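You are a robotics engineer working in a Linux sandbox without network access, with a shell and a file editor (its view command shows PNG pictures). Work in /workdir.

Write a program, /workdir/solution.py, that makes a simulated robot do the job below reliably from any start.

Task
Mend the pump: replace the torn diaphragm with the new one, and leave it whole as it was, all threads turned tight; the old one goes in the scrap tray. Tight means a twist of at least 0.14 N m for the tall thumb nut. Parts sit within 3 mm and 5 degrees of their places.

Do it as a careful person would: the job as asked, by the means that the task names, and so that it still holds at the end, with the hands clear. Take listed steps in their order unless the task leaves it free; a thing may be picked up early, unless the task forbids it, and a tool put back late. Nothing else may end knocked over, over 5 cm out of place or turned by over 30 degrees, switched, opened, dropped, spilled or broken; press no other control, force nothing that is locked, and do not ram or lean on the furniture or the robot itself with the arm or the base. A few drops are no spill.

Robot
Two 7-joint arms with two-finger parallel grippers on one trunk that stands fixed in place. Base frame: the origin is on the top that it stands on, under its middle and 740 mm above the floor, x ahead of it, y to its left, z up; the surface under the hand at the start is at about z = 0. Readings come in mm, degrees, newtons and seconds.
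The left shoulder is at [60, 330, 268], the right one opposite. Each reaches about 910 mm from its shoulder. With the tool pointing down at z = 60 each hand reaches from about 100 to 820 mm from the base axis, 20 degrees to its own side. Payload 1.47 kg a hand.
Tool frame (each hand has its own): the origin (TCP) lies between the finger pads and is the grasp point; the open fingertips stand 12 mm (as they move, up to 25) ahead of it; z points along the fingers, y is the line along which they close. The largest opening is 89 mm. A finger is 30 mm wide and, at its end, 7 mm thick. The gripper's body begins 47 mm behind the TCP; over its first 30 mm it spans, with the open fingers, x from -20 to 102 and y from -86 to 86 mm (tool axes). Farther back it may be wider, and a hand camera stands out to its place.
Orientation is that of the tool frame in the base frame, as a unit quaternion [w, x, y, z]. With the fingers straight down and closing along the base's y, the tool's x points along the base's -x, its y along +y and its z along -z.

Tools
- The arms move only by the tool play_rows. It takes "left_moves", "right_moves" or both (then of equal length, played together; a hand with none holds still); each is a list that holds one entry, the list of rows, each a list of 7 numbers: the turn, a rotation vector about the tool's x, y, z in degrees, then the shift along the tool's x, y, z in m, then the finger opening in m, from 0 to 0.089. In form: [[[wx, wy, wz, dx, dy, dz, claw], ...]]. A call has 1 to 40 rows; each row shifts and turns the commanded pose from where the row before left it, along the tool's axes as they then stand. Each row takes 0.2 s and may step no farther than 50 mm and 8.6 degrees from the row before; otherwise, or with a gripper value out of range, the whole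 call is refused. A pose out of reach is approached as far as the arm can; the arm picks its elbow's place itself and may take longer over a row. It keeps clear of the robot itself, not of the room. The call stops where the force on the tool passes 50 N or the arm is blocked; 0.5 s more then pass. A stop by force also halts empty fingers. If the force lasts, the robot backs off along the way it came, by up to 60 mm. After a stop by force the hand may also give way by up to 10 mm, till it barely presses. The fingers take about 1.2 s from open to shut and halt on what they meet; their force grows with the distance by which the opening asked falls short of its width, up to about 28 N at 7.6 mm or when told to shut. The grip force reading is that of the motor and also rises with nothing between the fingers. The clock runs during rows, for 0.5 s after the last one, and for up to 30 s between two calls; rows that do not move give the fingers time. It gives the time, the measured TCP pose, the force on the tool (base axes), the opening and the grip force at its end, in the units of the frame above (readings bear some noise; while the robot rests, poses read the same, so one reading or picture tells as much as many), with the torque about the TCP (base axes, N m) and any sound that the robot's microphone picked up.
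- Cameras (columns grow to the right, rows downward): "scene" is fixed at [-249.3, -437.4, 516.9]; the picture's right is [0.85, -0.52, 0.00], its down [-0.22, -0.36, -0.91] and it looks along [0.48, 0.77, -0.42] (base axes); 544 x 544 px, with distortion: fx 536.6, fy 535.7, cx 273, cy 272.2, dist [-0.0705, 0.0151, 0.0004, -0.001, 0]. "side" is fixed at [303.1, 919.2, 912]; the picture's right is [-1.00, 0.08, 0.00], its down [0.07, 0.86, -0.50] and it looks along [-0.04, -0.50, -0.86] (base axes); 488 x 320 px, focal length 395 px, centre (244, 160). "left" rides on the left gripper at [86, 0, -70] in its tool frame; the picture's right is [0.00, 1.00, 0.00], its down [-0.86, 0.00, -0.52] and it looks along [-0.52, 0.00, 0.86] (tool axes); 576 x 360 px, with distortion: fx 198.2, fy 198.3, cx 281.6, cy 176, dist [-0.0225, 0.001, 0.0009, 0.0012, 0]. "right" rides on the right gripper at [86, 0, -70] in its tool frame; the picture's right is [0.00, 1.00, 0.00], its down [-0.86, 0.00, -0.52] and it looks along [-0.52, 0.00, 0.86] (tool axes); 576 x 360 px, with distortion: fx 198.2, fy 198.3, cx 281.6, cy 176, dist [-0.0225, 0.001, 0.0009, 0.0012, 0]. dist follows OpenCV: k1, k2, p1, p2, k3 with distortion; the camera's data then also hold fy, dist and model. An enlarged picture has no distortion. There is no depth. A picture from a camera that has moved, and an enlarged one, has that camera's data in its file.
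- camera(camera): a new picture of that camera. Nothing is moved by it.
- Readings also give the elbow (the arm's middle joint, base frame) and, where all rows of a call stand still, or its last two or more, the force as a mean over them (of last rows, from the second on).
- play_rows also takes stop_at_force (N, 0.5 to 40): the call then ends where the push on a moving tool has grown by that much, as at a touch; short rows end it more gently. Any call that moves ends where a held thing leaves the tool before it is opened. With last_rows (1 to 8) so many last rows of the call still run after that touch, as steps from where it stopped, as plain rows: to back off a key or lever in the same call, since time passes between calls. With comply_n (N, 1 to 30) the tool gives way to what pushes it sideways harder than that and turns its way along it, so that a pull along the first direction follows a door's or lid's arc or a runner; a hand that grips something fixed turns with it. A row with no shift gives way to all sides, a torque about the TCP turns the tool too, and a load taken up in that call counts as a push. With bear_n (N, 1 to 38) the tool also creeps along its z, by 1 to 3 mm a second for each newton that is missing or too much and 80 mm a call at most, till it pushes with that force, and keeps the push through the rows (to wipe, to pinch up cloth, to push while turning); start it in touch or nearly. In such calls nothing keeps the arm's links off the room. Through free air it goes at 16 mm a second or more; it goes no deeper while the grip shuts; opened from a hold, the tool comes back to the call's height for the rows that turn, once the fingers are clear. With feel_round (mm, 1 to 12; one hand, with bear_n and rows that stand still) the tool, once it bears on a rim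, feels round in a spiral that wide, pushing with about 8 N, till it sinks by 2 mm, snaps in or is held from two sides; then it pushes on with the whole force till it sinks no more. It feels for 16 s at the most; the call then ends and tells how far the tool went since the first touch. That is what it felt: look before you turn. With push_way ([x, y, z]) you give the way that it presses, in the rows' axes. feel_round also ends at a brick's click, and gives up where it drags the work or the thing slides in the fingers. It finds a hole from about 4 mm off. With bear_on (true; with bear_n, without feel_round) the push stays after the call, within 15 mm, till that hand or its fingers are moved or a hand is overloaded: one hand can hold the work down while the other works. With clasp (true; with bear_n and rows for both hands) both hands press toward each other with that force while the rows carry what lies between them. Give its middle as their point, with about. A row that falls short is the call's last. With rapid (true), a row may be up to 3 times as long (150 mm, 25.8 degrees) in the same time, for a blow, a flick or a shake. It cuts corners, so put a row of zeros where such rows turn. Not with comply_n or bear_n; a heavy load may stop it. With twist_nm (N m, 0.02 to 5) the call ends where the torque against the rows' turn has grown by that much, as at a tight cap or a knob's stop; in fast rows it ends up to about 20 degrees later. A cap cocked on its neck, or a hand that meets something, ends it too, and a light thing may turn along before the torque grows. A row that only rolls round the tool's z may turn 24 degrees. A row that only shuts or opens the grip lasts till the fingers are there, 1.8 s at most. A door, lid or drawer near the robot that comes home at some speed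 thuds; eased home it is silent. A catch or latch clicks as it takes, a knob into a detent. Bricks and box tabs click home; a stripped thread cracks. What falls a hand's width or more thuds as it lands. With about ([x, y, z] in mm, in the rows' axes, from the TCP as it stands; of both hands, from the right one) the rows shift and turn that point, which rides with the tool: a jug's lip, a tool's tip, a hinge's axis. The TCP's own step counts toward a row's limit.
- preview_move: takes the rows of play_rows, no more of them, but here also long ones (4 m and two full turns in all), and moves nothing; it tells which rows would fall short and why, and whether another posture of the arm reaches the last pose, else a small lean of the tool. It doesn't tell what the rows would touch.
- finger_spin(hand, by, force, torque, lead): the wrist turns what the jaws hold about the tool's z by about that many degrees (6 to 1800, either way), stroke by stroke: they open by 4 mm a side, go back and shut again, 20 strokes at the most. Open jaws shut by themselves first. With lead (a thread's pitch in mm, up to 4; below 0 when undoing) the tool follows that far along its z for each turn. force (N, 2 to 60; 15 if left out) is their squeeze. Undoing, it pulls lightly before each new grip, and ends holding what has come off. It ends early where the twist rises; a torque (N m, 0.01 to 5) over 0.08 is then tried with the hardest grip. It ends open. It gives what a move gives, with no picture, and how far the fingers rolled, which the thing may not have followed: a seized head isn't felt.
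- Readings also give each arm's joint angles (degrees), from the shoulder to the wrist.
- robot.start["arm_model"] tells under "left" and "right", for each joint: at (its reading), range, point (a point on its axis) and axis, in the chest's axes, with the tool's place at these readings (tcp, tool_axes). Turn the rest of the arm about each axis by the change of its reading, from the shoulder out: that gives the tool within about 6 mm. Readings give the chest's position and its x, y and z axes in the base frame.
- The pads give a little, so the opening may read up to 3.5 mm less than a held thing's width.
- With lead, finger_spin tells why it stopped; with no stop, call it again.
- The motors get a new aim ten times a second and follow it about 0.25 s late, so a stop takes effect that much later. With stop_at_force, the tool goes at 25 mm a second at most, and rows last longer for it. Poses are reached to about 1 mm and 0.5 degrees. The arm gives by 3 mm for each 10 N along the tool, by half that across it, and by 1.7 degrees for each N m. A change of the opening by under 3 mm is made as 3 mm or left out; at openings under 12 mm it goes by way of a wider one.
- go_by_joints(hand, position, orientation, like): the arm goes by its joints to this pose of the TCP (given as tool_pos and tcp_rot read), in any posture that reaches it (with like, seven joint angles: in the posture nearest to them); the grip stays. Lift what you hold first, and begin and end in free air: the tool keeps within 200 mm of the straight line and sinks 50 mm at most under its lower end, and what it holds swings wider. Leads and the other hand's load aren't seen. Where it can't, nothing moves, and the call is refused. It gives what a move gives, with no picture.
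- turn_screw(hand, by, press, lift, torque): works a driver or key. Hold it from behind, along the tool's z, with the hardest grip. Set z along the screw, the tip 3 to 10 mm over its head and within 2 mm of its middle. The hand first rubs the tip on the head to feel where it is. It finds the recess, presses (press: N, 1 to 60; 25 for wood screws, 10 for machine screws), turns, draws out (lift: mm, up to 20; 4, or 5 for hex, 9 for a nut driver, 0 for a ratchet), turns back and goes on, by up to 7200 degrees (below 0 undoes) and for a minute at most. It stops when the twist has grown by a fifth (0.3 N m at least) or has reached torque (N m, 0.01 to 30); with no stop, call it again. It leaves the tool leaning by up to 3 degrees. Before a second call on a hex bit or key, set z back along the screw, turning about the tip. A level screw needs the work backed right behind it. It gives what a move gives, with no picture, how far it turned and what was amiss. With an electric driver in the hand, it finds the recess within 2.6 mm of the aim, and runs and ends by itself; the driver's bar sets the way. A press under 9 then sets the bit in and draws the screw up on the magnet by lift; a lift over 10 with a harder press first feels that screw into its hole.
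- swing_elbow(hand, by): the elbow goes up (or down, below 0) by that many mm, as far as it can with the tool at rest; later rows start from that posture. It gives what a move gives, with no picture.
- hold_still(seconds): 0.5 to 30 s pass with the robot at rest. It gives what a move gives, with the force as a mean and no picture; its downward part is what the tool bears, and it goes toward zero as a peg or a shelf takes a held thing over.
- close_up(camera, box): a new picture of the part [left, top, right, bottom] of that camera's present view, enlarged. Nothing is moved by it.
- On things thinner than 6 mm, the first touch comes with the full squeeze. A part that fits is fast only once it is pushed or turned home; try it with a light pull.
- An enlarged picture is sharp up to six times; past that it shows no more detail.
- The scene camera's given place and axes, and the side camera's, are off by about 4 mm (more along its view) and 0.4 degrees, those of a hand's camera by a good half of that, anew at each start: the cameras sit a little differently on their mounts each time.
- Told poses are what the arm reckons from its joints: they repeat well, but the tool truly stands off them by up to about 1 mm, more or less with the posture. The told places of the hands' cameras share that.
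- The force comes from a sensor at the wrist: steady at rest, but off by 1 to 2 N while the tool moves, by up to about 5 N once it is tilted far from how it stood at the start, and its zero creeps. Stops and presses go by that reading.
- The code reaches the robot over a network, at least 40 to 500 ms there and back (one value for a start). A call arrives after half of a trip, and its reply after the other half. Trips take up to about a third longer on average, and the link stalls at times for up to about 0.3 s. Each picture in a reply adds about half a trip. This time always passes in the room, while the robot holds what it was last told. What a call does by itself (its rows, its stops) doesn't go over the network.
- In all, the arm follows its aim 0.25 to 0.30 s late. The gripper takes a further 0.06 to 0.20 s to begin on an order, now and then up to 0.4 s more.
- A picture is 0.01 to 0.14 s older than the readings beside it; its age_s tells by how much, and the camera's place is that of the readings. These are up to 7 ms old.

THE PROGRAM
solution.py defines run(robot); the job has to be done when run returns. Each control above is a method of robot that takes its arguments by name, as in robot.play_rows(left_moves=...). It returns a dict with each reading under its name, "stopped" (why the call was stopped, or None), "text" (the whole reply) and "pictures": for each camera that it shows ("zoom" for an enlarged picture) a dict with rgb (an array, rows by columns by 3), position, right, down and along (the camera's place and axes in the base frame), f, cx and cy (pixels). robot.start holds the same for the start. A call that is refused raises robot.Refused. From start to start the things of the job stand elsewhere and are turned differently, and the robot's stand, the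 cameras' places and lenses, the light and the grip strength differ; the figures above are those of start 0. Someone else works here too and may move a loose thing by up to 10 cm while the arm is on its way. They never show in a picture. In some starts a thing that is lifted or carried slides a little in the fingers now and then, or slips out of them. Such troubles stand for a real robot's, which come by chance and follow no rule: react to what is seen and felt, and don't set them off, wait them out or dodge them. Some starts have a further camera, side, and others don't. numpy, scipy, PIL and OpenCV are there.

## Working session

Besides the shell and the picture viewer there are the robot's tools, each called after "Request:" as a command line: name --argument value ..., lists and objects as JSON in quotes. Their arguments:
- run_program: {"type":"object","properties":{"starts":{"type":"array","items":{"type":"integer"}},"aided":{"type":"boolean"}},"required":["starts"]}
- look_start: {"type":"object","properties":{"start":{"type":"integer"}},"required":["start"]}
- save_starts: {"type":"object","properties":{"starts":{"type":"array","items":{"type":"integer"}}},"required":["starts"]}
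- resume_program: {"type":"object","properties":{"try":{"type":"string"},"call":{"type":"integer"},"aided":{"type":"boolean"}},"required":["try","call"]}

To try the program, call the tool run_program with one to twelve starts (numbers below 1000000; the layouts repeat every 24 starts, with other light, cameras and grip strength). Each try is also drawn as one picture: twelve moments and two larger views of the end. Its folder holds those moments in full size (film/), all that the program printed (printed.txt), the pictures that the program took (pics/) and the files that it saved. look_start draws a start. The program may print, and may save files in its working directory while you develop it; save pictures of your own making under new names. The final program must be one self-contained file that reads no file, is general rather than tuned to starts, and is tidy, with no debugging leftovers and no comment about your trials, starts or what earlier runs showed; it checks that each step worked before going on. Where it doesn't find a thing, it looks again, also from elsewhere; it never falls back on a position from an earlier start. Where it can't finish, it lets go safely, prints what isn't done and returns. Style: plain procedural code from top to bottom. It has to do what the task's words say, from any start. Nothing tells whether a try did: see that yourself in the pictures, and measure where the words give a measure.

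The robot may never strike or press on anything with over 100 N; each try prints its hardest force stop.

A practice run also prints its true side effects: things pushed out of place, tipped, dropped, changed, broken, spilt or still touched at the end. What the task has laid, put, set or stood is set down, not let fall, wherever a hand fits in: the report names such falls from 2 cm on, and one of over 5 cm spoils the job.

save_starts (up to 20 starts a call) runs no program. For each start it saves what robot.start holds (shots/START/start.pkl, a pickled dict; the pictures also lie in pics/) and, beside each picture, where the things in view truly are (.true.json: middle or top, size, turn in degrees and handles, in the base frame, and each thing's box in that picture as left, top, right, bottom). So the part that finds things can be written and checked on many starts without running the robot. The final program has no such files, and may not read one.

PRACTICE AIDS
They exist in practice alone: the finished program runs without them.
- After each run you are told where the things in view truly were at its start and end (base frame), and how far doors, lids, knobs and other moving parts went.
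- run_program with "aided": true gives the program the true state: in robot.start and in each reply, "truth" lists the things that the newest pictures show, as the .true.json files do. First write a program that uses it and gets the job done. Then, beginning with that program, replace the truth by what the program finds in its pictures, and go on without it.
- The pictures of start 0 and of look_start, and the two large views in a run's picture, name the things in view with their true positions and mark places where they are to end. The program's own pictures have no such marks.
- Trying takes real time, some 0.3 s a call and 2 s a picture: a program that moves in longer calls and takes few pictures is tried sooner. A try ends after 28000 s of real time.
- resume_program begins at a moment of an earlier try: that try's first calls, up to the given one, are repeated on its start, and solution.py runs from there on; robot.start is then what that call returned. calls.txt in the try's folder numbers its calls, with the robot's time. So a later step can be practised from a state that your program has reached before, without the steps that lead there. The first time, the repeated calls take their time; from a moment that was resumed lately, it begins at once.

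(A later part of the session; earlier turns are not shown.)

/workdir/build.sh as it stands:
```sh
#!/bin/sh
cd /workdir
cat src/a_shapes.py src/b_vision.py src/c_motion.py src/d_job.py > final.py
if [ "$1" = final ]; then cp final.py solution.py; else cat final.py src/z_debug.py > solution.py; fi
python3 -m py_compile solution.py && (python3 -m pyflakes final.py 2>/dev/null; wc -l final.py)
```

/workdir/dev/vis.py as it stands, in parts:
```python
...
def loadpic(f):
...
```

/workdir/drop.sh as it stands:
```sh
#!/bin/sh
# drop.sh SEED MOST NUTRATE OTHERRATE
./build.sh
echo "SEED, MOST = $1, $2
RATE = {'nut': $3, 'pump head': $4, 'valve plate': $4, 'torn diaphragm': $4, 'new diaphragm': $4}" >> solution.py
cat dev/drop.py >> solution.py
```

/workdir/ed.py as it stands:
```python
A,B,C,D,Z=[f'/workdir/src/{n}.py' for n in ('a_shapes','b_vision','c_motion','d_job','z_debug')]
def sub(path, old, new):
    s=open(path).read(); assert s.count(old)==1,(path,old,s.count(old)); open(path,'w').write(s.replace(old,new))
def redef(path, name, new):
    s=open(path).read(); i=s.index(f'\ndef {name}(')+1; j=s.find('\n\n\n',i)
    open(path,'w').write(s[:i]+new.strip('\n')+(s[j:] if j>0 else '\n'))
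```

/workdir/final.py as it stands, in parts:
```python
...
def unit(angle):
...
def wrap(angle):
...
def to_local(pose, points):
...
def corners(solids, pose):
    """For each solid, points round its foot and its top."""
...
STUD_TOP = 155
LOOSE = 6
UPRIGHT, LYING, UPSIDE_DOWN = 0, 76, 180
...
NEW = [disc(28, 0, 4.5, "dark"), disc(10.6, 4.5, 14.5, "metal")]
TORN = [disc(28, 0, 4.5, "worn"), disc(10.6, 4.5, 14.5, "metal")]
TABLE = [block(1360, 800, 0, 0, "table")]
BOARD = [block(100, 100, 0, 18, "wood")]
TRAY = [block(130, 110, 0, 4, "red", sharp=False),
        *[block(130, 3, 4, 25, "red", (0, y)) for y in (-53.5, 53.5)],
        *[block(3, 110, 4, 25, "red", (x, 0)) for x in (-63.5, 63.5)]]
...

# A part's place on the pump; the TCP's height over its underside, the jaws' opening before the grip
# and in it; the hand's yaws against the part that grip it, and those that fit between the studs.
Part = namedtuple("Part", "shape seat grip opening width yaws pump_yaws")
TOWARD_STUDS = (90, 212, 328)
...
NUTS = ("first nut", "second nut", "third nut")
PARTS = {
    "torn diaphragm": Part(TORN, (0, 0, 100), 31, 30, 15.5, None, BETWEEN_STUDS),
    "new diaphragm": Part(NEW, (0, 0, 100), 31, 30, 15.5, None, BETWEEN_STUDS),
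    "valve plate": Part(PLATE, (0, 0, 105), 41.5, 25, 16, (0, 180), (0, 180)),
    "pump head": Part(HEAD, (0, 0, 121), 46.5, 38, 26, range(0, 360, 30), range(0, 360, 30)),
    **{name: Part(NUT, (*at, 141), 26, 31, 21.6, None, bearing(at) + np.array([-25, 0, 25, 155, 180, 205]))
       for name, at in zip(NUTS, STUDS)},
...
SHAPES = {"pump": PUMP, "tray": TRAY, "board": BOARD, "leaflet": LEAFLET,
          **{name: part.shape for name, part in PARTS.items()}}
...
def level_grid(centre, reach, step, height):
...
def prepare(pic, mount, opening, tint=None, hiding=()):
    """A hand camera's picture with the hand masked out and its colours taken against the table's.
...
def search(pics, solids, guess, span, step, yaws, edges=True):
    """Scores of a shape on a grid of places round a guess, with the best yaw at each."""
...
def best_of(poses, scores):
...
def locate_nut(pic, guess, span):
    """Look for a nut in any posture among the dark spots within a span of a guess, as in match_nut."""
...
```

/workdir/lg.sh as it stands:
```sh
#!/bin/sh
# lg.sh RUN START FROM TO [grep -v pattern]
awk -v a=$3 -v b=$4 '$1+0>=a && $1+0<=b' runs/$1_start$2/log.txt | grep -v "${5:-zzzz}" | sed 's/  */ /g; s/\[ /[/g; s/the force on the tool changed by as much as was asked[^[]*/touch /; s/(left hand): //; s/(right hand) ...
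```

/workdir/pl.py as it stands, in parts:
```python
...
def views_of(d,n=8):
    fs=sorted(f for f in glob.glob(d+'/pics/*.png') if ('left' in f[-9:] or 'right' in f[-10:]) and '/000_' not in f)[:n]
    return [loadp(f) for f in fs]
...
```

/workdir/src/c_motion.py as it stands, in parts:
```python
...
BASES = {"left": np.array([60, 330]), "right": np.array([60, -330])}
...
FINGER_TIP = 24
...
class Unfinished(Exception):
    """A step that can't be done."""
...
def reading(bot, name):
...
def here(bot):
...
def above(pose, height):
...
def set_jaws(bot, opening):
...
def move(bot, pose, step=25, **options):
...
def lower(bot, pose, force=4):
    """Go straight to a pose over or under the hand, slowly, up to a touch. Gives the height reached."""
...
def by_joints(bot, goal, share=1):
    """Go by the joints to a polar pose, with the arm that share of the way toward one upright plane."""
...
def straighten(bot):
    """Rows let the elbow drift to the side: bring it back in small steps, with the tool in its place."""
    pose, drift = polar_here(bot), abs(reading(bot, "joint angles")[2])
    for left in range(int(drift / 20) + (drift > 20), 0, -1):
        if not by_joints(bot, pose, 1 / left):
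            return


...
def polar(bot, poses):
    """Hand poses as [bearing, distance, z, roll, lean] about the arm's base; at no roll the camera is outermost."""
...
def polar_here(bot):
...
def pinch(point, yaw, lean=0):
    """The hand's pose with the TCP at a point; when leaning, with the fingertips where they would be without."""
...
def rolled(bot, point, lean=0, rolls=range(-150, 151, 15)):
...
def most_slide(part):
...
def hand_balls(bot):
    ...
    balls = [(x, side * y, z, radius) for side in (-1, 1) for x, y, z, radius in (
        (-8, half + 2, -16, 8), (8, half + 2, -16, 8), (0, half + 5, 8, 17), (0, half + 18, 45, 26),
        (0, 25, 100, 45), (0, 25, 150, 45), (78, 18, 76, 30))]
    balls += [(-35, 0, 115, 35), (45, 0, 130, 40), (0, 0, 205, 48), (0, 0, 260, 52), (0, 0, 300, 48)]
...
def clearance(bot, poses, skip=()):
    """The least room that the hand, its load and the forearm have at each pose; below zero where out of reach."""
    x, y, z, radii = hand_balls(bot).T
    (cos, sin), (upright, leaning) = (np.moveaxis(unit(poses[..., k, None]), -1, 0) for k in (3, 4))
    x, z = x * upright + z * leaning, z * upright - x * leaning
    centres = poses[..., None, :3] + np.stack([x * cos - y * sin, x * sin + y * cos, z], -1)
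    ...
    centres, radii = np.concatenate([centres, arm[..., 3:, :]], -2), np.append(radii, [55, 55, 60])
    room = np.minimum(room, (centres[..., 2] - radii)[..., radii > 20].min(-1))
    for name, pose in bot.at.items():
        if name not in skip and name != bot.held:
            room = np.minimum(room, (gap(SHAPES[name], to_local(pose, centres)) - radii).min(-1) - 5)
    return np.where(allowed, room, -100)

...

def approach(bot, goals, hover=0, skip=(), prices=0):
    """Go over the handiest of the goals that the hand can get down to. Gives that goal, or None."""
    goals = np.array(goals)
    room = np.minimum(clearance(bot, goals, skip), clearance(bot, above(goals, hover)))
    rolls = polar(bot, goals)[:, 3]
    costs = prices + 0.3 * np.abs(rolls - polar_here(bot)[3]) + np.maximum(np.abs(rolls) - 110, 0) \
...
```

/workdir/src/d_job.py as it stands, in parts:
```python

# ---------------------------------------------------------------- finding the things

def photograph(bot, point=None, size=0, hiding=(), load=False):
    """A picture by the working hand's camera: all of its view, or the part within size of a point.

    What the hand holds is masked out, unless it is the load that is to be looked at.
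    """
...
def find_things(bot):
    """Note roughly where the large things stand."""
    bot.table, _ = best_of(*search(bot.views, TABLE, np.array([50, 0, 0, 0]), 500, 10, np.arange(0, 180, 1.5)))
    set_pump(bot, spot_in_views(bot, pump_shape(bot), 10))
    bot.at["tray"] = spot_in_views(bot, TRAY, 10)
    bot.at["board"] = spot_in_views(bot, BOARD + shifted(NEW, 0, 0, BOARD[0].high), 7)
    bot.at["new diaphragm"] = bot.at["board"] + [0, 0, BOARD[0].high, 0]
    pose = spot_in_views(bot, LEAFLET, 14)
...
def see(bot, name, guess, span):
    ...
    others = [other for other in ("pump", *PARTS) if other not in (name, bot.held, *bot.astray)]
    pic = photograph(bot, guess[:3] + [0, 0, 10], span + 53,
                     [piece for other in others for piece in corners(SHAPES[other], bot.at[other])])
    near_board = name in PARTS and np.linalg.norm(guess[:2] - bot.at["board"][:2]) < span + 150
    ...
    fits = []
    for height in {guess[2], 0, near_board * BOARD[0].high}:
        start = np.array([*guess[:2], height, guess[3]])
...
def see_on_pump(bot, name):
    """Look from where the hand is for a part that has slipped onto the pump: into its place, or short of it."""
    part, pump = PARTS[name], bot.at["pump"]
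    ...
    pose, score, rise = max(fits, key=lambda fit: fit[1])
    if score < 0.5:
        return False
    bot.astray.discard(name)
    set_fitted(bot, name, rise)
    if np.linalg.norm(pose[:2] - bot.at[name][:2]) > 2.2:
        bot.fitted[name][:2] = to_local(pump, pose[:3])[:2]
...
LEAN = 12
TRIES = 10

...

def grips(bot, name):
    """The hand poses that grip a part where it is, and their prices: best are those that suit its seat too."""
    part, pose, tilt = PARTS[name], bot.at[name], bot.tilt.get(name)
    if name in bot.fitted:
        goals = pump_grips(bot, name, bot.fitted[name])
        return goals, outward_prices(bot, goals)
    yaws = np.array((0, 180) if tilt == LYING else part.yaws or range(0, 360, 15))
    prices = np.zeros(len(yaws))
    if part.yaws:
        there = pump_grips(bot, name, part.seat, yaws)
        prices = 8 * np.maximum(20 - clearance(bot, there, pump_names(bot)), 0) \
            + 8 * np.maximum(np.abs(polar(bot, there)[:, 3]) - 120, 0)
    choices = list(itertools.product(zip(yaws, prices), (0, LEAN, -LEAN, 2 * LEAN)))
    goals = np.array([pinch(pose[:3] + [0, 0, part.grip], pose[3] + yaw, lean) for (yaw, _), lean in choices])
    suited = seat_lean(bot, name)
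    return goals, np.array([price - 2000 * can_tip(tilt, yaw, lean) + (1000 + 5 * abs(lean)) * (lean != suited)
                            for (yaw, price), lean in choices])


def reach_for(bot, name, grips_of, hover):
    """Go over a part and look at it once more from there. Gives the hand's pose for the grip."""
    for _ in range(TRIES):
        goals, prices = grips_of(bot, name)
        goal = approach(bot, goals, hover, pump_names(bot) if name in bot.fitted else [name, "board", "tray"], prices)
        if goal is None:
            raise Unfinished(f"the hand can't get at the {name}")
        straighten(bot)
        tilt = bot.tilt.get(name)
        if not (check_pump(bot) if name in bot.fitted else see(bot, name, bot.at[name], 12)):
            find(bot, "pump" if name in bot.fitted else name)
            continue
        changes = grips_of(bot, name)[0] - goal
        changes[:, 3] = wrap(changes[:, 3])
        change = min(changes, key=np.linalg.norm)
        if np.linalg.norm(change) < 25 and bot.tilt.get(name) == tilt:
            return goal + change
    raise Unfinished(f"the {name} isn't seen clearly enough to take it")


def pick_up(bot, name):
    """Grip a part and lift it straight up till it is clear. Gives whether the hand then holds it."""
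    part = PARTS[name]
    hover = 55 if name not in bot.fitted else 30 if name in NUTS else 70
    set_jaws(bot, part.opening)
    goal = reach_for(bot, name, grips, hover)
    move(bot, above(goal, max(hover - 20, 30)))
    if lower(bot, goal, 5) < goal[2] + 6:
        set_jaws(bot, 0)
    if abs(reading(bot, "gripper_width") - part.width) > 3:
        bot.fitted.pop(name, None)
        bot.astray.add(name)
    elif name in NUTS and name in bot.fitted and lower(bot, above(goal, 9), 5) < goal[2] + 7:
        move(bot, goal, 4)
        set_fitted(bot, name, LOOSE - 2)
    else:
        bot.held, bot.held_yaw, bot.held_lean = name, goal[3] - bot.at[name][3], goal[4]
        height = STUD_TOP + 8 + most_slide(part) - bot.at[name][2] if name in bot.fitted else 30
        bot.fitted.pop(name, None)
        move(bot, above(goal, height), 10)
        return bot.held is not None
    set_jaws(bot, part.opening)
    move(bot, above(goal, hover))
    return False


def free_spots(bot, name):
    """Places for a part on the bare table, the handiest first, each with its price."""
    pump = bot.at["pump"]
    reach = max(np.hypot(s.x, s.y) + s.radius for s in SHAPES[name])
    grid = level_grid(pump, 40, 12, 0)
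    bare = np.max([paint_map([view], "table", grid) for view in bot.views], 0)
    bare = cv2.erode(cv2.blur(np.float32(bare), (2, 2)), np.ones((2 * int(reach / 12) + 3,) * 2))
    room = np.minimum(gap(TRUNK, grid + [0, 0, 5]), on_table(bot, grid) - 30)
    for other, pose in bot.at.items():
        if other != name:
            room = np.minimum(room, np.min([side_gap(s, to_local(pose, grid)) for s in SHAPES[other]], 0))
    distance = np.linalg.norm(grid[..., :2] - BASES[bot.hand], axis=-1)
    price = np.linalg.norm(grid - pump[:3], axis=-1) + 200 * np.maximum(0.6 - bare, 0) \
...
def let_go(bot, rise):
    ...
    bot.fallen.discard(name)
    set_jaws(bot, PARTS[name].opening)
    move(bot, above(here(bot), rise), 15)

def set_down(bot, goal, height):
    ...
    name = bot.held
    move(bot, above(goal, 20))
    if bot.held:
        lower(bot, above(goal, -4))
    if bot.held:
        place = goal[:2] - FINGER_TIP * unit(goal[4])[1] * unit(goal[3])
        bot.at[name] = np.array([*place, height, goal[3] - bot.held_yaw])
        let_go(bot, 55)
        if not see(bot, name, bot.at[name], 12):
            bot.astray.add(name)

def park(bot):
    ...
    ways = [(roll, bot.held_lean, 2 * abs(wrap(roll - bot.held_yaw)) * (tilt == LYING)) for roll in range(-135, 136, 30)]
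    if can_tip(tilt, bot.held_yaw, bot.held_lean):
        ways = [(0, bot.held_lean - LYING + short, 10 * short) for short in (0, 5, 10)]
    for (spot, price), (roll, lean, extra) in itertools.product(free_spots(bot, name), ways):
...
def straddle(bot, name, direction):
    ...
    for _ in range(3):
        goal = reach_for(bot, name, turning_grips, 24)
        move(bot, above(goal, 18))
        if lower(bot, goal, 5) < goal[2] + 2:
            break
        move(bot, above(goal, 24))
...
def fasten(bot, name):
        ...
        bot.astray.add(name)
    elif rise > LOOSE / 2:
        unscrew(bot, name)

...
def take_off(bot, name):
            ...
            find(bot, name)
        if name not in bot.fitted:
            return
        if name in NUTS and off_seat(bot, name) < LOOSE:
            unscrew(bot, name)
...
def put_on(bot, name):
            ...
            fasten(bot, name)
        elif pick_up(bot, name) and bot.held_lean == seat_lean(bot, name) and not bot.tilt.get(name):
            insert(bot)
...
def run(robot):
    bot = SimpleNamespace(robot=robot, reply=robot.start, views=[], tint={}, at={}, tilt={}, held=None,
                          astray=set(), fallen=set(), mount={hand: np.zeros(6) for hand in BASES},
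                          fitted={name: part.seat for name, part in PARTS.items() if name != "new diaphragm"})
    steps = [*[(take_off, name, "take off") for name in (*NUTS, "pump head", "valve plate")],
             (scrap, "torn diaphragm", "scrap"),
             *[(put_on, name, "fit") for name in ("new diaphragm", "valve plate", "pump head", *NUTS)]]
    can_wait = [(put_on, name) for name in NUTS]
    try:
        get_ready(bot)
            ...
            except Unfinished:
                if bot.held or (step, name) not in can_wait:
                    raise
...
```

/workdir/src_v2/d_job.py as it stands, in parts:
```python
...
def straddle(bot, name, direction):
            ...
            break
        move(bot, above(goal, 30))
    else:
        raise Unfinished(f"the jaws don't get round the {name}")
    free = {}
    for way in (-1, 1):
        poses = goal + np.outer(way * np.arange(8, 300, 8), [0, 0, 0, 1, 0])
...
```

View /tmp/a.png

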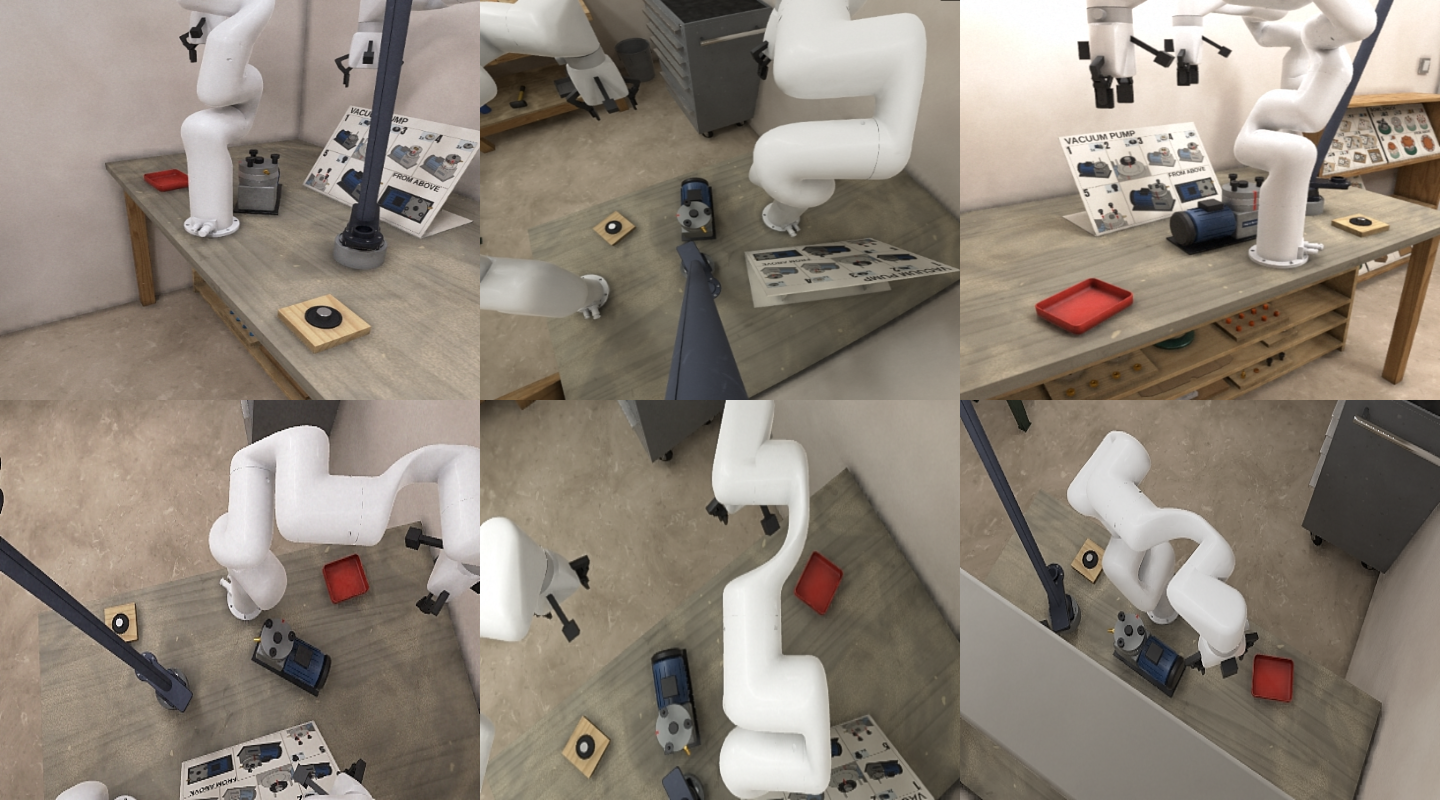

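```bash
cd /workdir && cat > /tmp/f.py <<'E'
exec(open('/workdir/pl.py').read())
for s in (1026,1027,1029,1031,1032,1033,1035):
    d=f'runs/023_start{s}'
    m=pickle.load(open(d+'/meta.pkl','rb'))[-1]
    print('==',s,{n[:9]: p.round().astype(int).tolist() for n,p in m['at'].items() if n not in m['fitted'] and n not in('tray','board','torn diaphragm')})
    L=[l for l in open(d+'/log.txt') if 'approach' in l and 'None' in l or 'PREVIEW' in l]
    for l in L[-2:]: print('   ',re.sub(' +',' ',l)[:200].strip())
E
python3 /tmp/f.py; grep -n "tilt\|76)" runs/023_start1034/log.txt | head -3 | cut -c1-100;  W=170 ./lg.sh 023 1034 1030 1100 "STRAIGHT\|refine" | head -40
```

```text
== 1026 {'pump': [190, 243, 1, 225], 'third nut': [280, 150, 0, 0], 'leaflet': [378, 30, 0, 226]}
    1369.4 approach <(96, 5)> 55 <(96,)> -> None
    1369.4 approach <(96, 5)> 55 <(96,)> -> None
== 1027 {'pump': [89, 132, 0, 234], 'first nut': [190, -2, 0, 70], 'third nut': [127, 0, 0, 150], 'leaflet': [350, -12, 0, 221]}
    1019.6 approach <(8, 5)> 55 <(8,)> -> None
    1019.6 approach <(8, 5)> 55 <(8,)> -> None
== 1029 {'pump': [143, -64, 0, 159], 'first nut': [137, -154, 0, 50], 'third nut': [117, -34, 0, 0]}
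    1035.2 approach -> None
    1041.4 approach <(8, 5)> 55 <(8,)> -> None
== 1031 {'pump': [213, 374, 1, 172], 'valve pla': [285, 217, 0, -192], 'pump head': [526, 422, 0, -184], 'first nut': [298, 494, 0, 0], 'second nu': [381, 481, 0, 0], 'third nut': [271, 471, 0, 0], 'new diaph': [225, 258, 0, 0], 'leaflet': [450, 102, 0, 213]}
    878.3 approach <(3, 5)> 71.50 [223.94 16.21 245.7 ] -> None cpu2.9
    1131.8 approach <(96, 5)> 55 <(96,)> -> None
== 1032 {'pump': [260, 378, 0, 168], 'third nut': [349, 289, 0, 170], 'leaflet': [508, 170, 0, 221]}
    1186.0 approach <(8, 5)> 55 <(8,)> -> None
    1186.0 approach <(8, 5)> 55 <(8,)> -> None
== 1033 {'pump': [215, 72, 1, 308], 'second nu': [343, 31, 0, 290], 'third nut': [216, -71, 0, 0], 'leaflet': [458, 374, 0, 255]}
    1001.9 approach 30 -> None cpu1.0
    1001.9 approach 30 -> None cpu1.0
== 1035 {'pump': [137, 201, 1, 182], 'valve pla': [258, 311, 0, 66], 'pump head': [327, 328, 0, -113], 'first nut': [184, 70, 0, 0], 'second nu': [160, -78, 0, 40], 'third nut': [113, 46, 0, 0], 'new diaph': [-136, 107, 18, 248], 'leaflet': [428, 42, 0, 221]}
    702.8 approach 30 -> None cpu1.1
    808.8 approach <(8, 5)> 55 <(8,)> -> None
156: 504.9      pic call 226 at [304.4 162.8 180.1] roll 34 elb -46 TRUTH [('tall thum', [358.0, 154
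157: 504.9      locate_nut [344.7 162.9   0.    0. ] 110 -> ([364.7 147.9   0.  330. ], 0.89, 76) 
164: 511.4      refine [249.97 330.19   1.24  68.67] -> ([250.48 330.01   0.98  68.58], 0.76) 
1030.2 LOST third nut [368.2 147.7 57.7]
1030.2 STOP the held thing left the tool [368.2 147.7 57.7] F [0.2 0.4 -0.6] T 0.01 w 0.0
1030.2 pick_up -> False 
1030.2 > look_for third nut
1033.1 approach -> [330.61 161.38 180. 340. 0. ] 
1033.1 pic call 503 at [330.2 161. 179.4] roll 12 elb 1 TRUTH [('tall thum', [356.0, 163.0, 10.0], -135.0, 76)]
1033.1 locate_nut [368.2 147.7 0. 0. ] 110 -> ([363.2 158.7 0. 340. ], 0.81, 76) cpu1.2
1033.1 look_for -> True cpu1.3
1033.1 > pick_up third nut
1039.0 approach <(8, 5)> 55 <(8,)> -> [367.89 156.99 27.55 340. 12. ] 
1039.0 pic call 507 at [368.8 156.6 82.4] roll 9 elb 1
1039.0 locate_nut [363.2 158.7 0. 340. ] 12 -> ([361.2 158.7 0. 340. ], 0.86, 76) 
1043.2 lower [365.89 156.99 27.55 340. 12. ] 5 -> 27.50 
1046.5 pick_up -> True 
1046.5 > park
1061.5 approach 30 -> [217.39 649.18 24.2 63.75 -54. ] cpu1.6
1064.4 STOP row 5 touch [217.6 650. 32.6] F [-0.3 0.4 -0.4] T -0.04 w 21.3
1064.4 lower [217.39 649.18 20.2 63.75 -54. ] -> 32.60 
1067.5 pic call 524 at [217.7 649.5 87.6] roll -0 elb 23 TRUTH [('tall thum', [222.0, 658.0, 13.0], -71.0, 0)]
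1067.5 locate_nut [225.98 666.6 0. 63.75] 12 -> ([221.14 656.04 0. 0. ], 0.68, 0) 
1067.5 locate_nut [225.98 666.6 18. 63.75] 12 -> ([220.98 655.6 18. 0. ], 0.64, 180) 
1067.5 park -> None cpu2.0
1067.5 > pick_up third nut
1071.9 approach <(96, 5)> 55 <(96,)> -> [221.14 656.04 26. 60. 0. ] 
1074.5 pic call 529 at [221.1 656.3 80.6] roll -4 elb 1
1074.5 locate_nut [221.14 656.04 0. 0. ] 12 -> ([222.03 655.99 0. 0. ], 0.91, 0) 
1074.5 locate_nut [221.14 656.04 18. 0. ] 12 -> ([226.14 662.04 18. 10. ], 0.52, 76) 
1078.8 lower [222.03 655.99 26. 60. 0. ] 5 -> 26.40 
1081.6 pick_up -> True 
1081.6 > insert
1089.3 approach <(6, 5)> 41.00 [0. 0. 0. 0. 0. 0.] -> [278.4 357.59 173.42 18.52 0. ] 
1089.3 pic call 538 at [277.8 357. 214.3] roll 11 elb -92 TRUTH [('tall thum', [280.0, 358.0, 202.0], -114.0, 1)]
1089.3 pic call 539 at [277.8 357. 214.3] roll 11 elb -92
1089.3 held_offset -> [0.2 0.01 0.27 0. 0. ] 
1094.1 STOP row 6 touch [278.4 356.7 179.8] F [-0.1 0.4 -1.1] T 0.0 w 21.3
1094.1 lower [277.61 357.13 170.28 18.66 0. ] 4 -> 179.80 
```

```bash
cd /workdir && cat > /tmp/m.py <<'E'
exec(open('/workdir/pl.py').read())
from multiprocessing import Pool
def one(d):
    m=pickle.load(open(d+'/meta.pkl','rb'))
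    views=views_of(d)
    t,sc=best_of(*search(views, TABLE, np.array([50, 0, 0, 0]), 500, 10, np.arange(0, 180, 1.5)))
    at=m[20]['at']
    if to_local(t,at['tray'][:3])[1]<0: t[3]+=180
    return int(d.split('start')[1])%24, round(float(sc),2), t[[0,1,3]].round().astype(int).tolist(), *[to_local(t,at[k][:3])[:2].round().astype(int).tolist() if k in at else None for k in('pump','tray','board','leaflet')]
ds=glob.glob('runs/02[023]_start*')
with Pool(4) as p:
    for r in sorted(p.map(one,ds)): print(*r)
E
nproc; python3 /tmp/m.py | sed 's/, /,/g'
```

```text
2
0 0.33 [360,170,46] [83,216] [328,280] [-398,308] [102,-107]
0 0.34 [360,170,46] [83,216] [328,280] [-398,308] [95,-106]
1 0.34 [320,270,90] [-198,106] [295,213] [-385,238] [104,-138]
1 0.34 [320,270,90] [-197,107] [295,213] [-385,238] [104,-138]
1 0.35 [310,270,90] [-198,95] [295,202] [-385,224] [104,-148]
2 0.32 [-10,130,270] [-197,268] [324,309] [-392,294] None
3 0.31 [360,190,46] [-147,169] [377,260] [-403,303] [-66,-151]
3 0.31 [360,190,46] [-147,170] [379,261] [-403,303] [-66,-151]
3 0.33 [350,170,46] [-124,177] [401,269] [-381,304] [-39,-145]
5 0.34 [-60,-280,270] [-240,217] [340,290] [-378,259] None
5 0.34 [-60,-280,270] [-240,217] [343,291] [-378,259] None
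6 0.33 [350,170,45] [-174,87] [348,297] [-386,287] [-4,-137]
8 0.35 [320,140,45] [-206,113] [290,317] [-401,302] [89,-132]
9 0.31 [290,110,45] [-13,107] [375,274] [-391,252] [-14,-139]
9 0.31 [290,110,46] [-11,107] [382,264] [-384,263] [-18,-138]
11 0.31 [360,170,46] [-116,93] [394,217] [-363,302] [6,-132]
12 0.3 [350,170,45] [76,106] [386,217] [-381,302] [-52,-112]
12 0.3 [350,170,45] [76,106] [386,218] [-381,302] [-52,-112]
13 0.31 [360,170,46] [37,158] [391,253] [-347,356] [9,-137]
15 0.32 [-60,-170,270] [-88,224] [318,192] [-350,315] None
16 0.31 [-60,-220,270] [-125,217] [363,258] [-378,217] None
17 0.34 [360,170,46] [-59,132] [384,318] [-383,302] [69,-128]
17 0.35 [360,180,45] [-68,123] [368,320] [-396,287] [65,-133]
18 0.32 [270,110,44] [33,152] [306,316] [-393,247] [20,-132]
18 0.34 [280,100,45] [38,165] [318,321] [-381,272] [20,-119]
19 0.3 [250,70,45] [-70,157] [370,257] [-411,306] [13,-129]
19 0.33 [250,70,45] [-70,156] [372,255] [-396,297] [21,-132]
20 0.3 [280,110,45] [60,158] [343,294] [-421,322] [-65,-144]
20 0.32 [280,100,45] [66,164] [350,300] [-411,322] [-57,-141]
20 0.32 [280,100,45] [67,164] [350,300] [-409,324] [-54,-141]
21 0.32 [-10,-220,272] [-152,157] [399,187] [-399,277] None
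21 0.33 [-10,-220,270] [-157,152] [390,200] [-406,266] None
22 0.32 [360,170,46] [-114,174] [332,302] [-383,322] [-19,-114]
22 0.33 [360,180,45] [-125,164] [317,306] [-396,307] [-18,-117]
23 0.29 [340,170,45] [57,237] [398,233] [-371,292] [-7,-117]
23 0.34 [350,180,45] [41,235] [382,230] [-391,292] [16,-126]
```

```bash
cd /workdir && cat > /tmp/e2.py <<'E'
exec(open('/workdir/ed.py').read())
# ---- parts
sub(A, '''# A part's place on the pump; the TCP's height over its underside, the jaws' opening before the grip
# and in it; the hand's yaws against the part that grip it, and those that fit between the studs.
Part = namedtuple("Part", "shape seat grip opening width yaws pump_yaws")''',
'''# A part's place on the pump; the TCP's height over its underside; the jaws' opening before the grip, in it,
# and before a rough grip; the hand's yaws against the part that grip it, and those that fit between the studs.
Part = namedtuple("Part", "shape seat grip opening width wide yaws pump_yaws")''')
sub(A, 'Part(TORN, (0, 0, 100), 31, 30, 15.5, None', 'Part(TORN, (0, 0, 100), 31, 30, 15.5, 72, None')
sub(A, 'Part(NEW, (0, 0, 100), 31, 30, 15.5, None', 'Part(NEW, (0, 0, 100), 31, 30, 15.5, 38, None')
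sub(A, '41.5, 25, 16, (0, 180)', '41.5, 25, 16, 52, (0, 180)')
sub(A, '46.5, 38, 26, range', '46.5, 38, 26, 46, range')
sub(A, '26, 31, 21.6, None', '26, 31, 21.6, 38, None')
# ---- motion
sub(C, '''        (-8, half + 2, -16, 8), (8, half + 2, -16, 8), (0, half + 5, 8, 17), (0, half + 18, 45, 26),
        (0, 25, 100, 45), (0, 25, 150, 45), (78, 18, 76, 30))]''', '''        *[(x, half + 3.5, -19, 5) for x in (-10, 0, 10)], (-7, half + 8, 2, 10), (7, half + 8, 2, 10),
        (0, half + 10, 25, 18), (0, half + 22, 52, 22), (0, 25, 100, 45), (0, 25, 150, 45), (78, 18, 76, 30))]''')
sub(C, '''    room = np.minimum(room, (centres[..., 2] - radii)[..., radii > 20].min(-1))
''', '''    room = np.minimum(room, (centres[..., 2] - radii)[..., radii > 20].min(-1))
    along, across, _ = np.moveaxis(to_local(bot.table, centres), -1, 0)
    to_walls = np.minimum(TABLE[0].half_x - np.abs(along), TABLE[0].half_y + across) - 50
    room = np.minimum(room, (to_walls - radii).min(-1))
''')
sub(C, '''    """The least room that the hand, its load and the forearm have at each pose; below zero where out of reach."""''',
'''    """The least room that the hand, its load and the forearm have at each pose; below zero where out of reach.

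    Walls may stand at the table's back and ends.
    """''')
sub(C, '''    pose, drift = polar_here(bot), abs(reading(bot, "joint angles")[2])
    for left in range(int(drift / 20) + (drift > 20), 0, -1):
        if not by_joints(bot, pose, 1 / left):
            return
''', '''    pose, drift = polar_here(bot), abs(reading(bot, "joint angles")[2])
    for left in range(int(drift / 20) + (drift > 20), 0, -1):
        by_joints(bot, pose, 1 / left)
''')
sub(C, '''    room = np.minimum(clearance(bot, goals, skip), clearance(bot, above(goals, hover)))
''', '''    room = np.minimum(clearance(bot, goals, skip) + 5 * squeeze, clearance(bot, above(goals, hover)))
''')
sub(C, 'def approach(bot, goals, hover=0, skip=(), prices=0):', 'def approach(bot, goals, hover=0, skip=(), prices=0, squeeze=False):')
sub(C, '''    """Go over the handiest of the goals that the hand can get down to. Gives that goal, or None."""''',
'''    """Go over the handiest of the goals that the hand can get down to, or just squeeze into. Gives that goal, or None."""''')
# ---- finding
sub(D, '''    bot.at["tray"] = spot_in_views(bot, TRAY, 10)
''', '''    bot.at["tray"] = spot_in_views(bot, TRAY, 10)
    bot.table[3] += 180 * (to_local(bot.table, bot.at["tray"][:3])[1] < 0)
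''')
sub(D, '''    """Note roughly where the large things stand."""''', '''    """Note roughly where the large things stand. The table's y points to its front, where the tray is."""''')
sub(D, '''    pic = photograph(bot, guess[:3] + [0, 0, 10], span + 53,
                     [piece for other in others for piece in corners(SHAPES[other], bot.at[other])])''',
'''    pieces = [piece for other in others for piece in corners(SHAPES[other], bot.at[other])]
    pic = photograph(bot, guess[:3] + [0, 0, 10], span + 53, [p for p in pieces if p[:, 2].max() > guess[2] + 2])''')
sub(D, '''    for height in {guess[2], 0, near_board * BOARD[0].high}:''', '''    for height in {guess[2]} if guess[2] > ON_PUMP else {guess[2], 0, near_board * BOARD[0].high}:''')
sub(D, '''# ---------------------------------------------------------------- finding the things

''', '''# ---------------------------------------------------------------- finding the things

ON_PUMP = 50


''')
sub(D, '''    """Look from where the hand is for a part that has slipped onto the pump: into its place, or short of it."""''',
'''    """Look from where the hand is for a part that has slipped onto the pump: into its place, short of it or beside it."""''')
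sub(D, '''    if score < 0.5:
        return False
    bot.astray.discard(name)
''', '''    if score < 0.5:
        return name in NUTS and see(bot, name, pump + [0, 0, part.seat[2], 0], 45)
    bot.astray.discard(name)
    bot.tilt[name] = UPRIGHT
''')
redef(D, 'look_for', '''def look_round(bot, name, last):
    """Look from high up at all of the table that the arm can work on, the places near the last one first."""
    spots = level_grid(last, 5, 200, 0).reshape(-1, 3)
    for spot in sorted(spots[on_table(bot, spots) > -50], key=lambda spot: np.linalg.norm(spot - last[:3])):
        outward = spot[:2] - BASES[bot.hand]
        distance = np.linalg.norm(outward)
        if 150 < distance < 650:
            lookout = np.append(BASES[bot.hand] + outward * min(1, 330 / distance), 390)
            approach(bot, rolled(bot, lookout, 0, (-110, -80, 80, 110)))
            if see(bot, name, np.append(spot, 0), 160 if name == "pump" else 120):
                return True
    return False


def look_for(bot, name):
    """Look for a thing that may not be where it was: near there from several sides, then all over the table."""
    last, top = bot.at[name] * [1, 1, 0, 1], np.array([0, 0, 130 if name == "pump" else 0])
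    near_pump = name in PARTS and np.linalg.norm(last[:2] - pump_top(bot)[:2]) < 130
    if near_pump:
        find(bot, "pump")
    yaws = []
    for _ in range(3 * near_pump):
        view_from_above(bot, pump_top(bot), (100, 140), yaws)
        yaws.append(here(bot)[3])
        if see_on_pump(bot, name):
            return True
    yaws = []
    for span in (110, 180, 250):
        view_from_above(bot, last[:3] + top, (180, 220, 130), yaws)
        yaws.append(here(bot)[3])
        if see(bot, name, last, span):
            return True
    return look_round(bot, name, last)
''')
# ---- handling
redef(D, 'grips', '''def grips(bot, name):
    """The hand poses that grip a part where it is, and their prices: best are those that suit its seat too."""
    part, pose, tilt = PARTS[name], bot.at[name], bot.tilt.get(name)
    if name in bot.fitted:
        goals = pump_grips(bot, name, bot.fitted[name])
        return goals, outward_prices(bot, goals)
    yaws = np.array((0, 180) if tilt == LYING else part.yaws or range(0, 360, 15))
    prices = np.zeros(len(yaws))
    if part.yaws:
        there = pump_grips(bot, name, part.seat, yaws)
        prices = 8 * np.maximum(20 - clearance(bot, there, pump_names(bot)), 0) \\
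            + 8 * np.maximum(np.abs(polar(bot, there)[:, 3]) - 120, 0)
    choices, suited = list(itertools.product(zip(yaws, prices), (0, LEAN, -LEAN, 2 * LEAN))), seat_lean(bot, name)
    goals = np.array([pinch(pose[:3] + [0, 0, part.grip], pose[3] + yaw, lean) for (yaw, _), lean in choices])
    return goals, np.array([-2000 - 5 * lean if can_tip(tilt, yaw, lean) else price + (1000 + 5 * abs(lean)) * (lean != suited)
                            for (yaw, price), lean in choices])


def rough_grips(bot, name):
    """Hand poses, with prices, that take hold of an awkwardly lying part somehow, only to bring it into the open."""
    pose = bot.at[name]
    height = FINGER_TIP + 1 if PARTS[name].wide > 2 * SHAPES[name][0].radius else PARTS[name].grip
    choices = np.array(list(itertools.product(range(0, 360, 15), range(-2 * LEAN, 3 * LEAN + 1, LEAN), (0, -8, 8))))
    goals = [pinch(pose[:3] + [*(aside * unit(pose[3] + yaw)), height], pose[3] + yaw, lean) for yaw, lean, aside in choices]
    return np.array(goals), np.abs(unit(2 * choices[:, 0])[:, 1]) * 20 + np.abs(choices[:, 1:]) @ [1.5, 4]
''')
redef(D, 'reach_for', '''def reach_for(bot, name, grips_of, hover):
    """Go over a part and look at it once more from there. Gives the hand's pose for the grip, or None."""
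    rough = grips_of == rough_grips
    for _ in range(TRIES):
        goals, prices = grips_of(bot, name)
        skip = pump_names(bot) if name in bot.fitted else [name, "board", "tray"]
        goal = approach(bot, goals, hover, skip, prices, rough)
        if goal is None and rough:
            goal = approach(bot, goals, hover, [*skip, *(set(PARTS) - set(bot.fitted))], prices, rough)
        if goal is None:
            return None
        straighten(bot)
        tilt = bot.tilt.get(name)
        if not (check_pump(bot) if name in bot.fitted else see(bot, name, bot.at[name], 12)):
            find(bot, "pump" if name in bot.fitted else name)
            continue
        changes = grips_of(bot, name)[0] - goal
        changes[:, 3] = wrap(changes[:, 3])
        change = changes[np.all(goals == goal, 1)][0] if rough else min(changes, key=np.linalg.norm)
        change[3] *= not rough
        if np.linalg.norm(change) < 25 and (rough or bot.tilt.get(name) == tilt):
            return goal + change
    return None
''')
redef(D, 'pick_up', '''def pick_up(bot, name):
    """Grip a part and lift it straight up till it is clear. Gives whether the hand then holds it.

    A loose part that the proper grip has failed on is taken roughly the next time.
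    """
    part, seated = PARTS[name], name in bot.fitted
    rough = name in bot.awkward and not seated
    hover, opening = 55 if not seated else 30 if name in NUTS else 70, part.wide if rough else part.opening
    set_jaws(bot, opening)
    goal = reach_for(bot, name, rough_grips if rough else grips, hover)
    if goal is None and (rough or seated):
        raise Unfinished(f"the hand can't get at the {name}")
    if goal is None or seated != (name in bot.fitted):
        bot.awkward.add(name)
        return False
    move(bot, above(goal, hover if rough else max(hover - 20, 30)))
    if lower(bot, goal, 5) < goal[2] + (25 if rough else 6):
        set_jaws(bot, 0)
    width = reading(bot, "gripper_width")
    if not (0.6 * part.width < width < opening - 2 if rough else abs(width - part.width) < 3):
        bot.fitted.pop(name, None)
        bot.astray.add(name)
        bot.awkward ^= {name}
    elif name in NUTS and seated and lower(bot, above(goal, 9), 5) < goal[2] + 7:
        move(bot, goal, 4)
        set_fitted(bot, name, LOOSE - 2)
    else:
        bot.held, bot.held_yaw, bot.held_lean = name, goal[3] - bot.at[name][3], goal[4]
        bot.held_well = not rough and not bot.tilt.get(name) and goal[4] == seat_lean(bot, name)
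        bot.tips = not rough and can_tip(bot.tilt.get(name), bot.held_yaw, goal[4])
        bot.awkward.discard(name)
        bot.fitted.pop(name, None)
        move(bot, above(goal, STUD_TOP + 8 + most_slide(part) - bot.at[name][2] if seated else 30), 10)
        return bot.held is not None
    set_jaws(bot, opening)
    move(bot, above(goal, hover))
    return False
''')
sub(D, '''    set_jaws(bot, PARTS[name].opening)
    move(bot, above(here(bot), rise), 15)''', '''    set_jaws(bot, max(PARTS[name].opening, reading(bot, "gripper_width") + 8))
    move(bot, above(here(bot), rise), 15)''')
sub(D, '''    move(bot, above(goal, 20))
    if bot.held:
        lower(bot, above(goal, -4))
    if bot.held:
        place''', '''    move(bot, above(goal, 30))
    if bot.held:
        lower(bot, above(goal, -10))
    if bot.held:
        place''')
sub(D, '''        if not see(bot, name, bot.at[name], 12):
            bot.astray.add(name)''', '''        if not see(bot, name, bot.at[name], 12 if bot.held_well else 30):
            bot.astray.add(name)''')
sub(D, '''    if can_tip(tilt, bot.held_yaw, bot.held_lean):
        ways = [(0, bot.held_lean - LYING + short, 10 * short) for short in (0, 5, 10)]''',
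'''    if bot.tips:
        ways = [(roll, bot.held_lean - LYING + short, 10 * short + 5 * abs(roll))
                for roll in (0, -20, 20) for short in (0, 5, 10)] + [(*way[:2], 2000 + way[2]) for way in ways]''')
sub(D, '''        goal = reach_for(bot, name, turning_grips, 24)
''', '''        goal = reach_for(bot, name, turning_grips, 24)
        if goal is None:
            raise Unfinished(f"the hand can't get at the {name}")
''')
sub(D, '    elif rise > LOOSE / 2:\n', '    elif rise > 1:\n')
sub(D, '''        if name not in bot.fitted:
            return
        if name in NUTS and off_seat(bot, name) < LOOSE:''', '''        if bot.at[name][2] < ON_PUMP:
            return
        if name in NUTS and off_seat(bot, name) < LOOSE:''')
sub(D, '''        elif pick_up(bot, name) and bot.held_lean == seat_lean(bot, name) and not bot.tilt.get(name):''', '''        elif pick_up(bot, name) and bot.held_well:''')
sub(D, 'astray=set(), fallen=set(), mount', 'astray=set(), fallen=set(), awkward=set(), mount')
sub(D, 'TRIES = 10', 'TRIES = 12')
E
python3 /tmp/e2.py && ./drop.sh 1 5 0.025 0.012 && cat > /tmp/t.py <<'E'
exec(open('/workdir/pl.py').read())
ims=[]
for s,t0 in ((1024,762),(1029,862)):
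    d=f'runs/023_start{s}'
    M=pickle.load(open(d+'/meta.pkl','rb'))
    fs=sorted(f for f in glob.glob(d+'/pics/*.png') if '/000_' not in f)
    assert len(fs)==len(M),(len(fs),len(M))
    for f,m in [(f,m) for f,m in zip(fs,M) if m['by']=='see_on_pump' and m['time']>t0][:2]:
        name='first nut' if s==1024 else 'third nut'
        others=[o for o in ('pump',*PARTS) if o!=name]
        g=m['at']['pump']+[0,0,141,0]
        pieces=[p for o in others for p in corners(SHAPES[o],m['at'][o]) if p[:,2].max()>g[2]+2]
        for hid in (pieces,[]):
            pic=prepare(vis.loadpic(f),m['mount'],m['width'],m['tint'],hid)
            print(s,len(hid),locate_nut(pic,g,45))
            if hid: ims.append((pic['rgb']*(0.5+0.5*pic['clear'][...,None])).astype(np.uint8)[...,::-1])
cv2.imwrite('/tmp/a.png',np.vstack([np.hstack(ims[:2]),np.hstack(ims[2:])]))
E
python3 /tmp/t.py
```

```text
1495 final.py
1024 4 (array([ 100.2, -150.9,  140.9,    0. ]), np.float32(0.0), 0)
1024 0 (array([ 100.2, -150.9,  140.9,    0. ]), np.float32(0.0), 0)
1024 4 (array([121.2, -56.9, 140.9, 310. ]), np.float32(0.2559378), 76)
1024 0 (array([142.2, -93.9, 140.9, 200. ]), np.float32(0.43542245), 76)
1029 7 (array([110.2, -65.6, 141.4, 260. ]), np.float32(0.87078774), 76)
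1029 0 (array([110.2, -65.6, 141.4, 260. ]), np.float32(0.87078774), 76)
1029 7 (array([110.2, -65.6, 141.4, 260. ]), np.float32(0.8350965), 76)
1029 0 (array([110.2, -65.6, 141.4, 260. ]), np.float32(0.8350965), 76)
```

View /tmp/a.png

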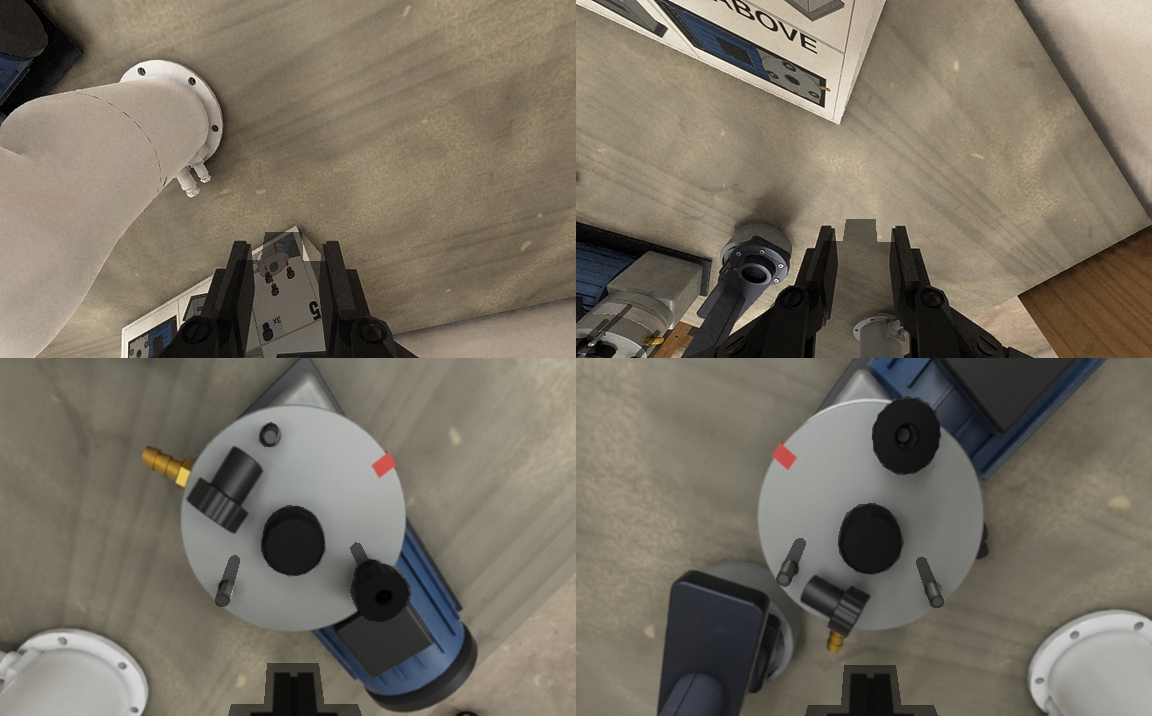

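```bash
cd /workdir && cat > /tmp/e3.py <<'E'
exec(open('/workdir/ed.py').read())
sub(D, '    can_wait = [(put_on, name) for name in NUTS]\n', '    can_wait = [(scrap, "torn diaphragm"), *[(put_on, name) for name in NUTS]]\n')
sub(D, 'if bot.held or (step, name) not in can_wait:', 'if bot.held or "torn diaphragm" in bot.fitted or (step, name) not in can_wait:')
E
python3 /tmp/e3.py && ./drop.sh 2 4 0.025 0.012 && sed -i "s/sorted(f for f in glob.glob(d+'\/pics\/\*.png') if/sorted((f for f in glob.glob(d+'\/pics\/*.png') if/; s/and '\/000_' not in f)\[:n\]/and '\/000_' not in f),key=lambda f:int(os.path.basename(f).split('_')[0]))[:n]/" pl.py && cat >> pl.py <<'E'
def pics_of(d):
    M=pickle.load(open(d+'/meta.pkl','rb'))
    fs=sorted((f for f in glob.glob(d+'/pics/*.png') if '/000_' not in f),key=lambda f:int(os.path.basename(f).split('_')[0]))
    return list(zip(fs,M))
E
python3 -c "exec(open('pl.py').read()); print(len(pics_of('runs/023_start1024')), len(views_of('runs/023_start1024')))"
```

```text
1495 final.py
100 8
```

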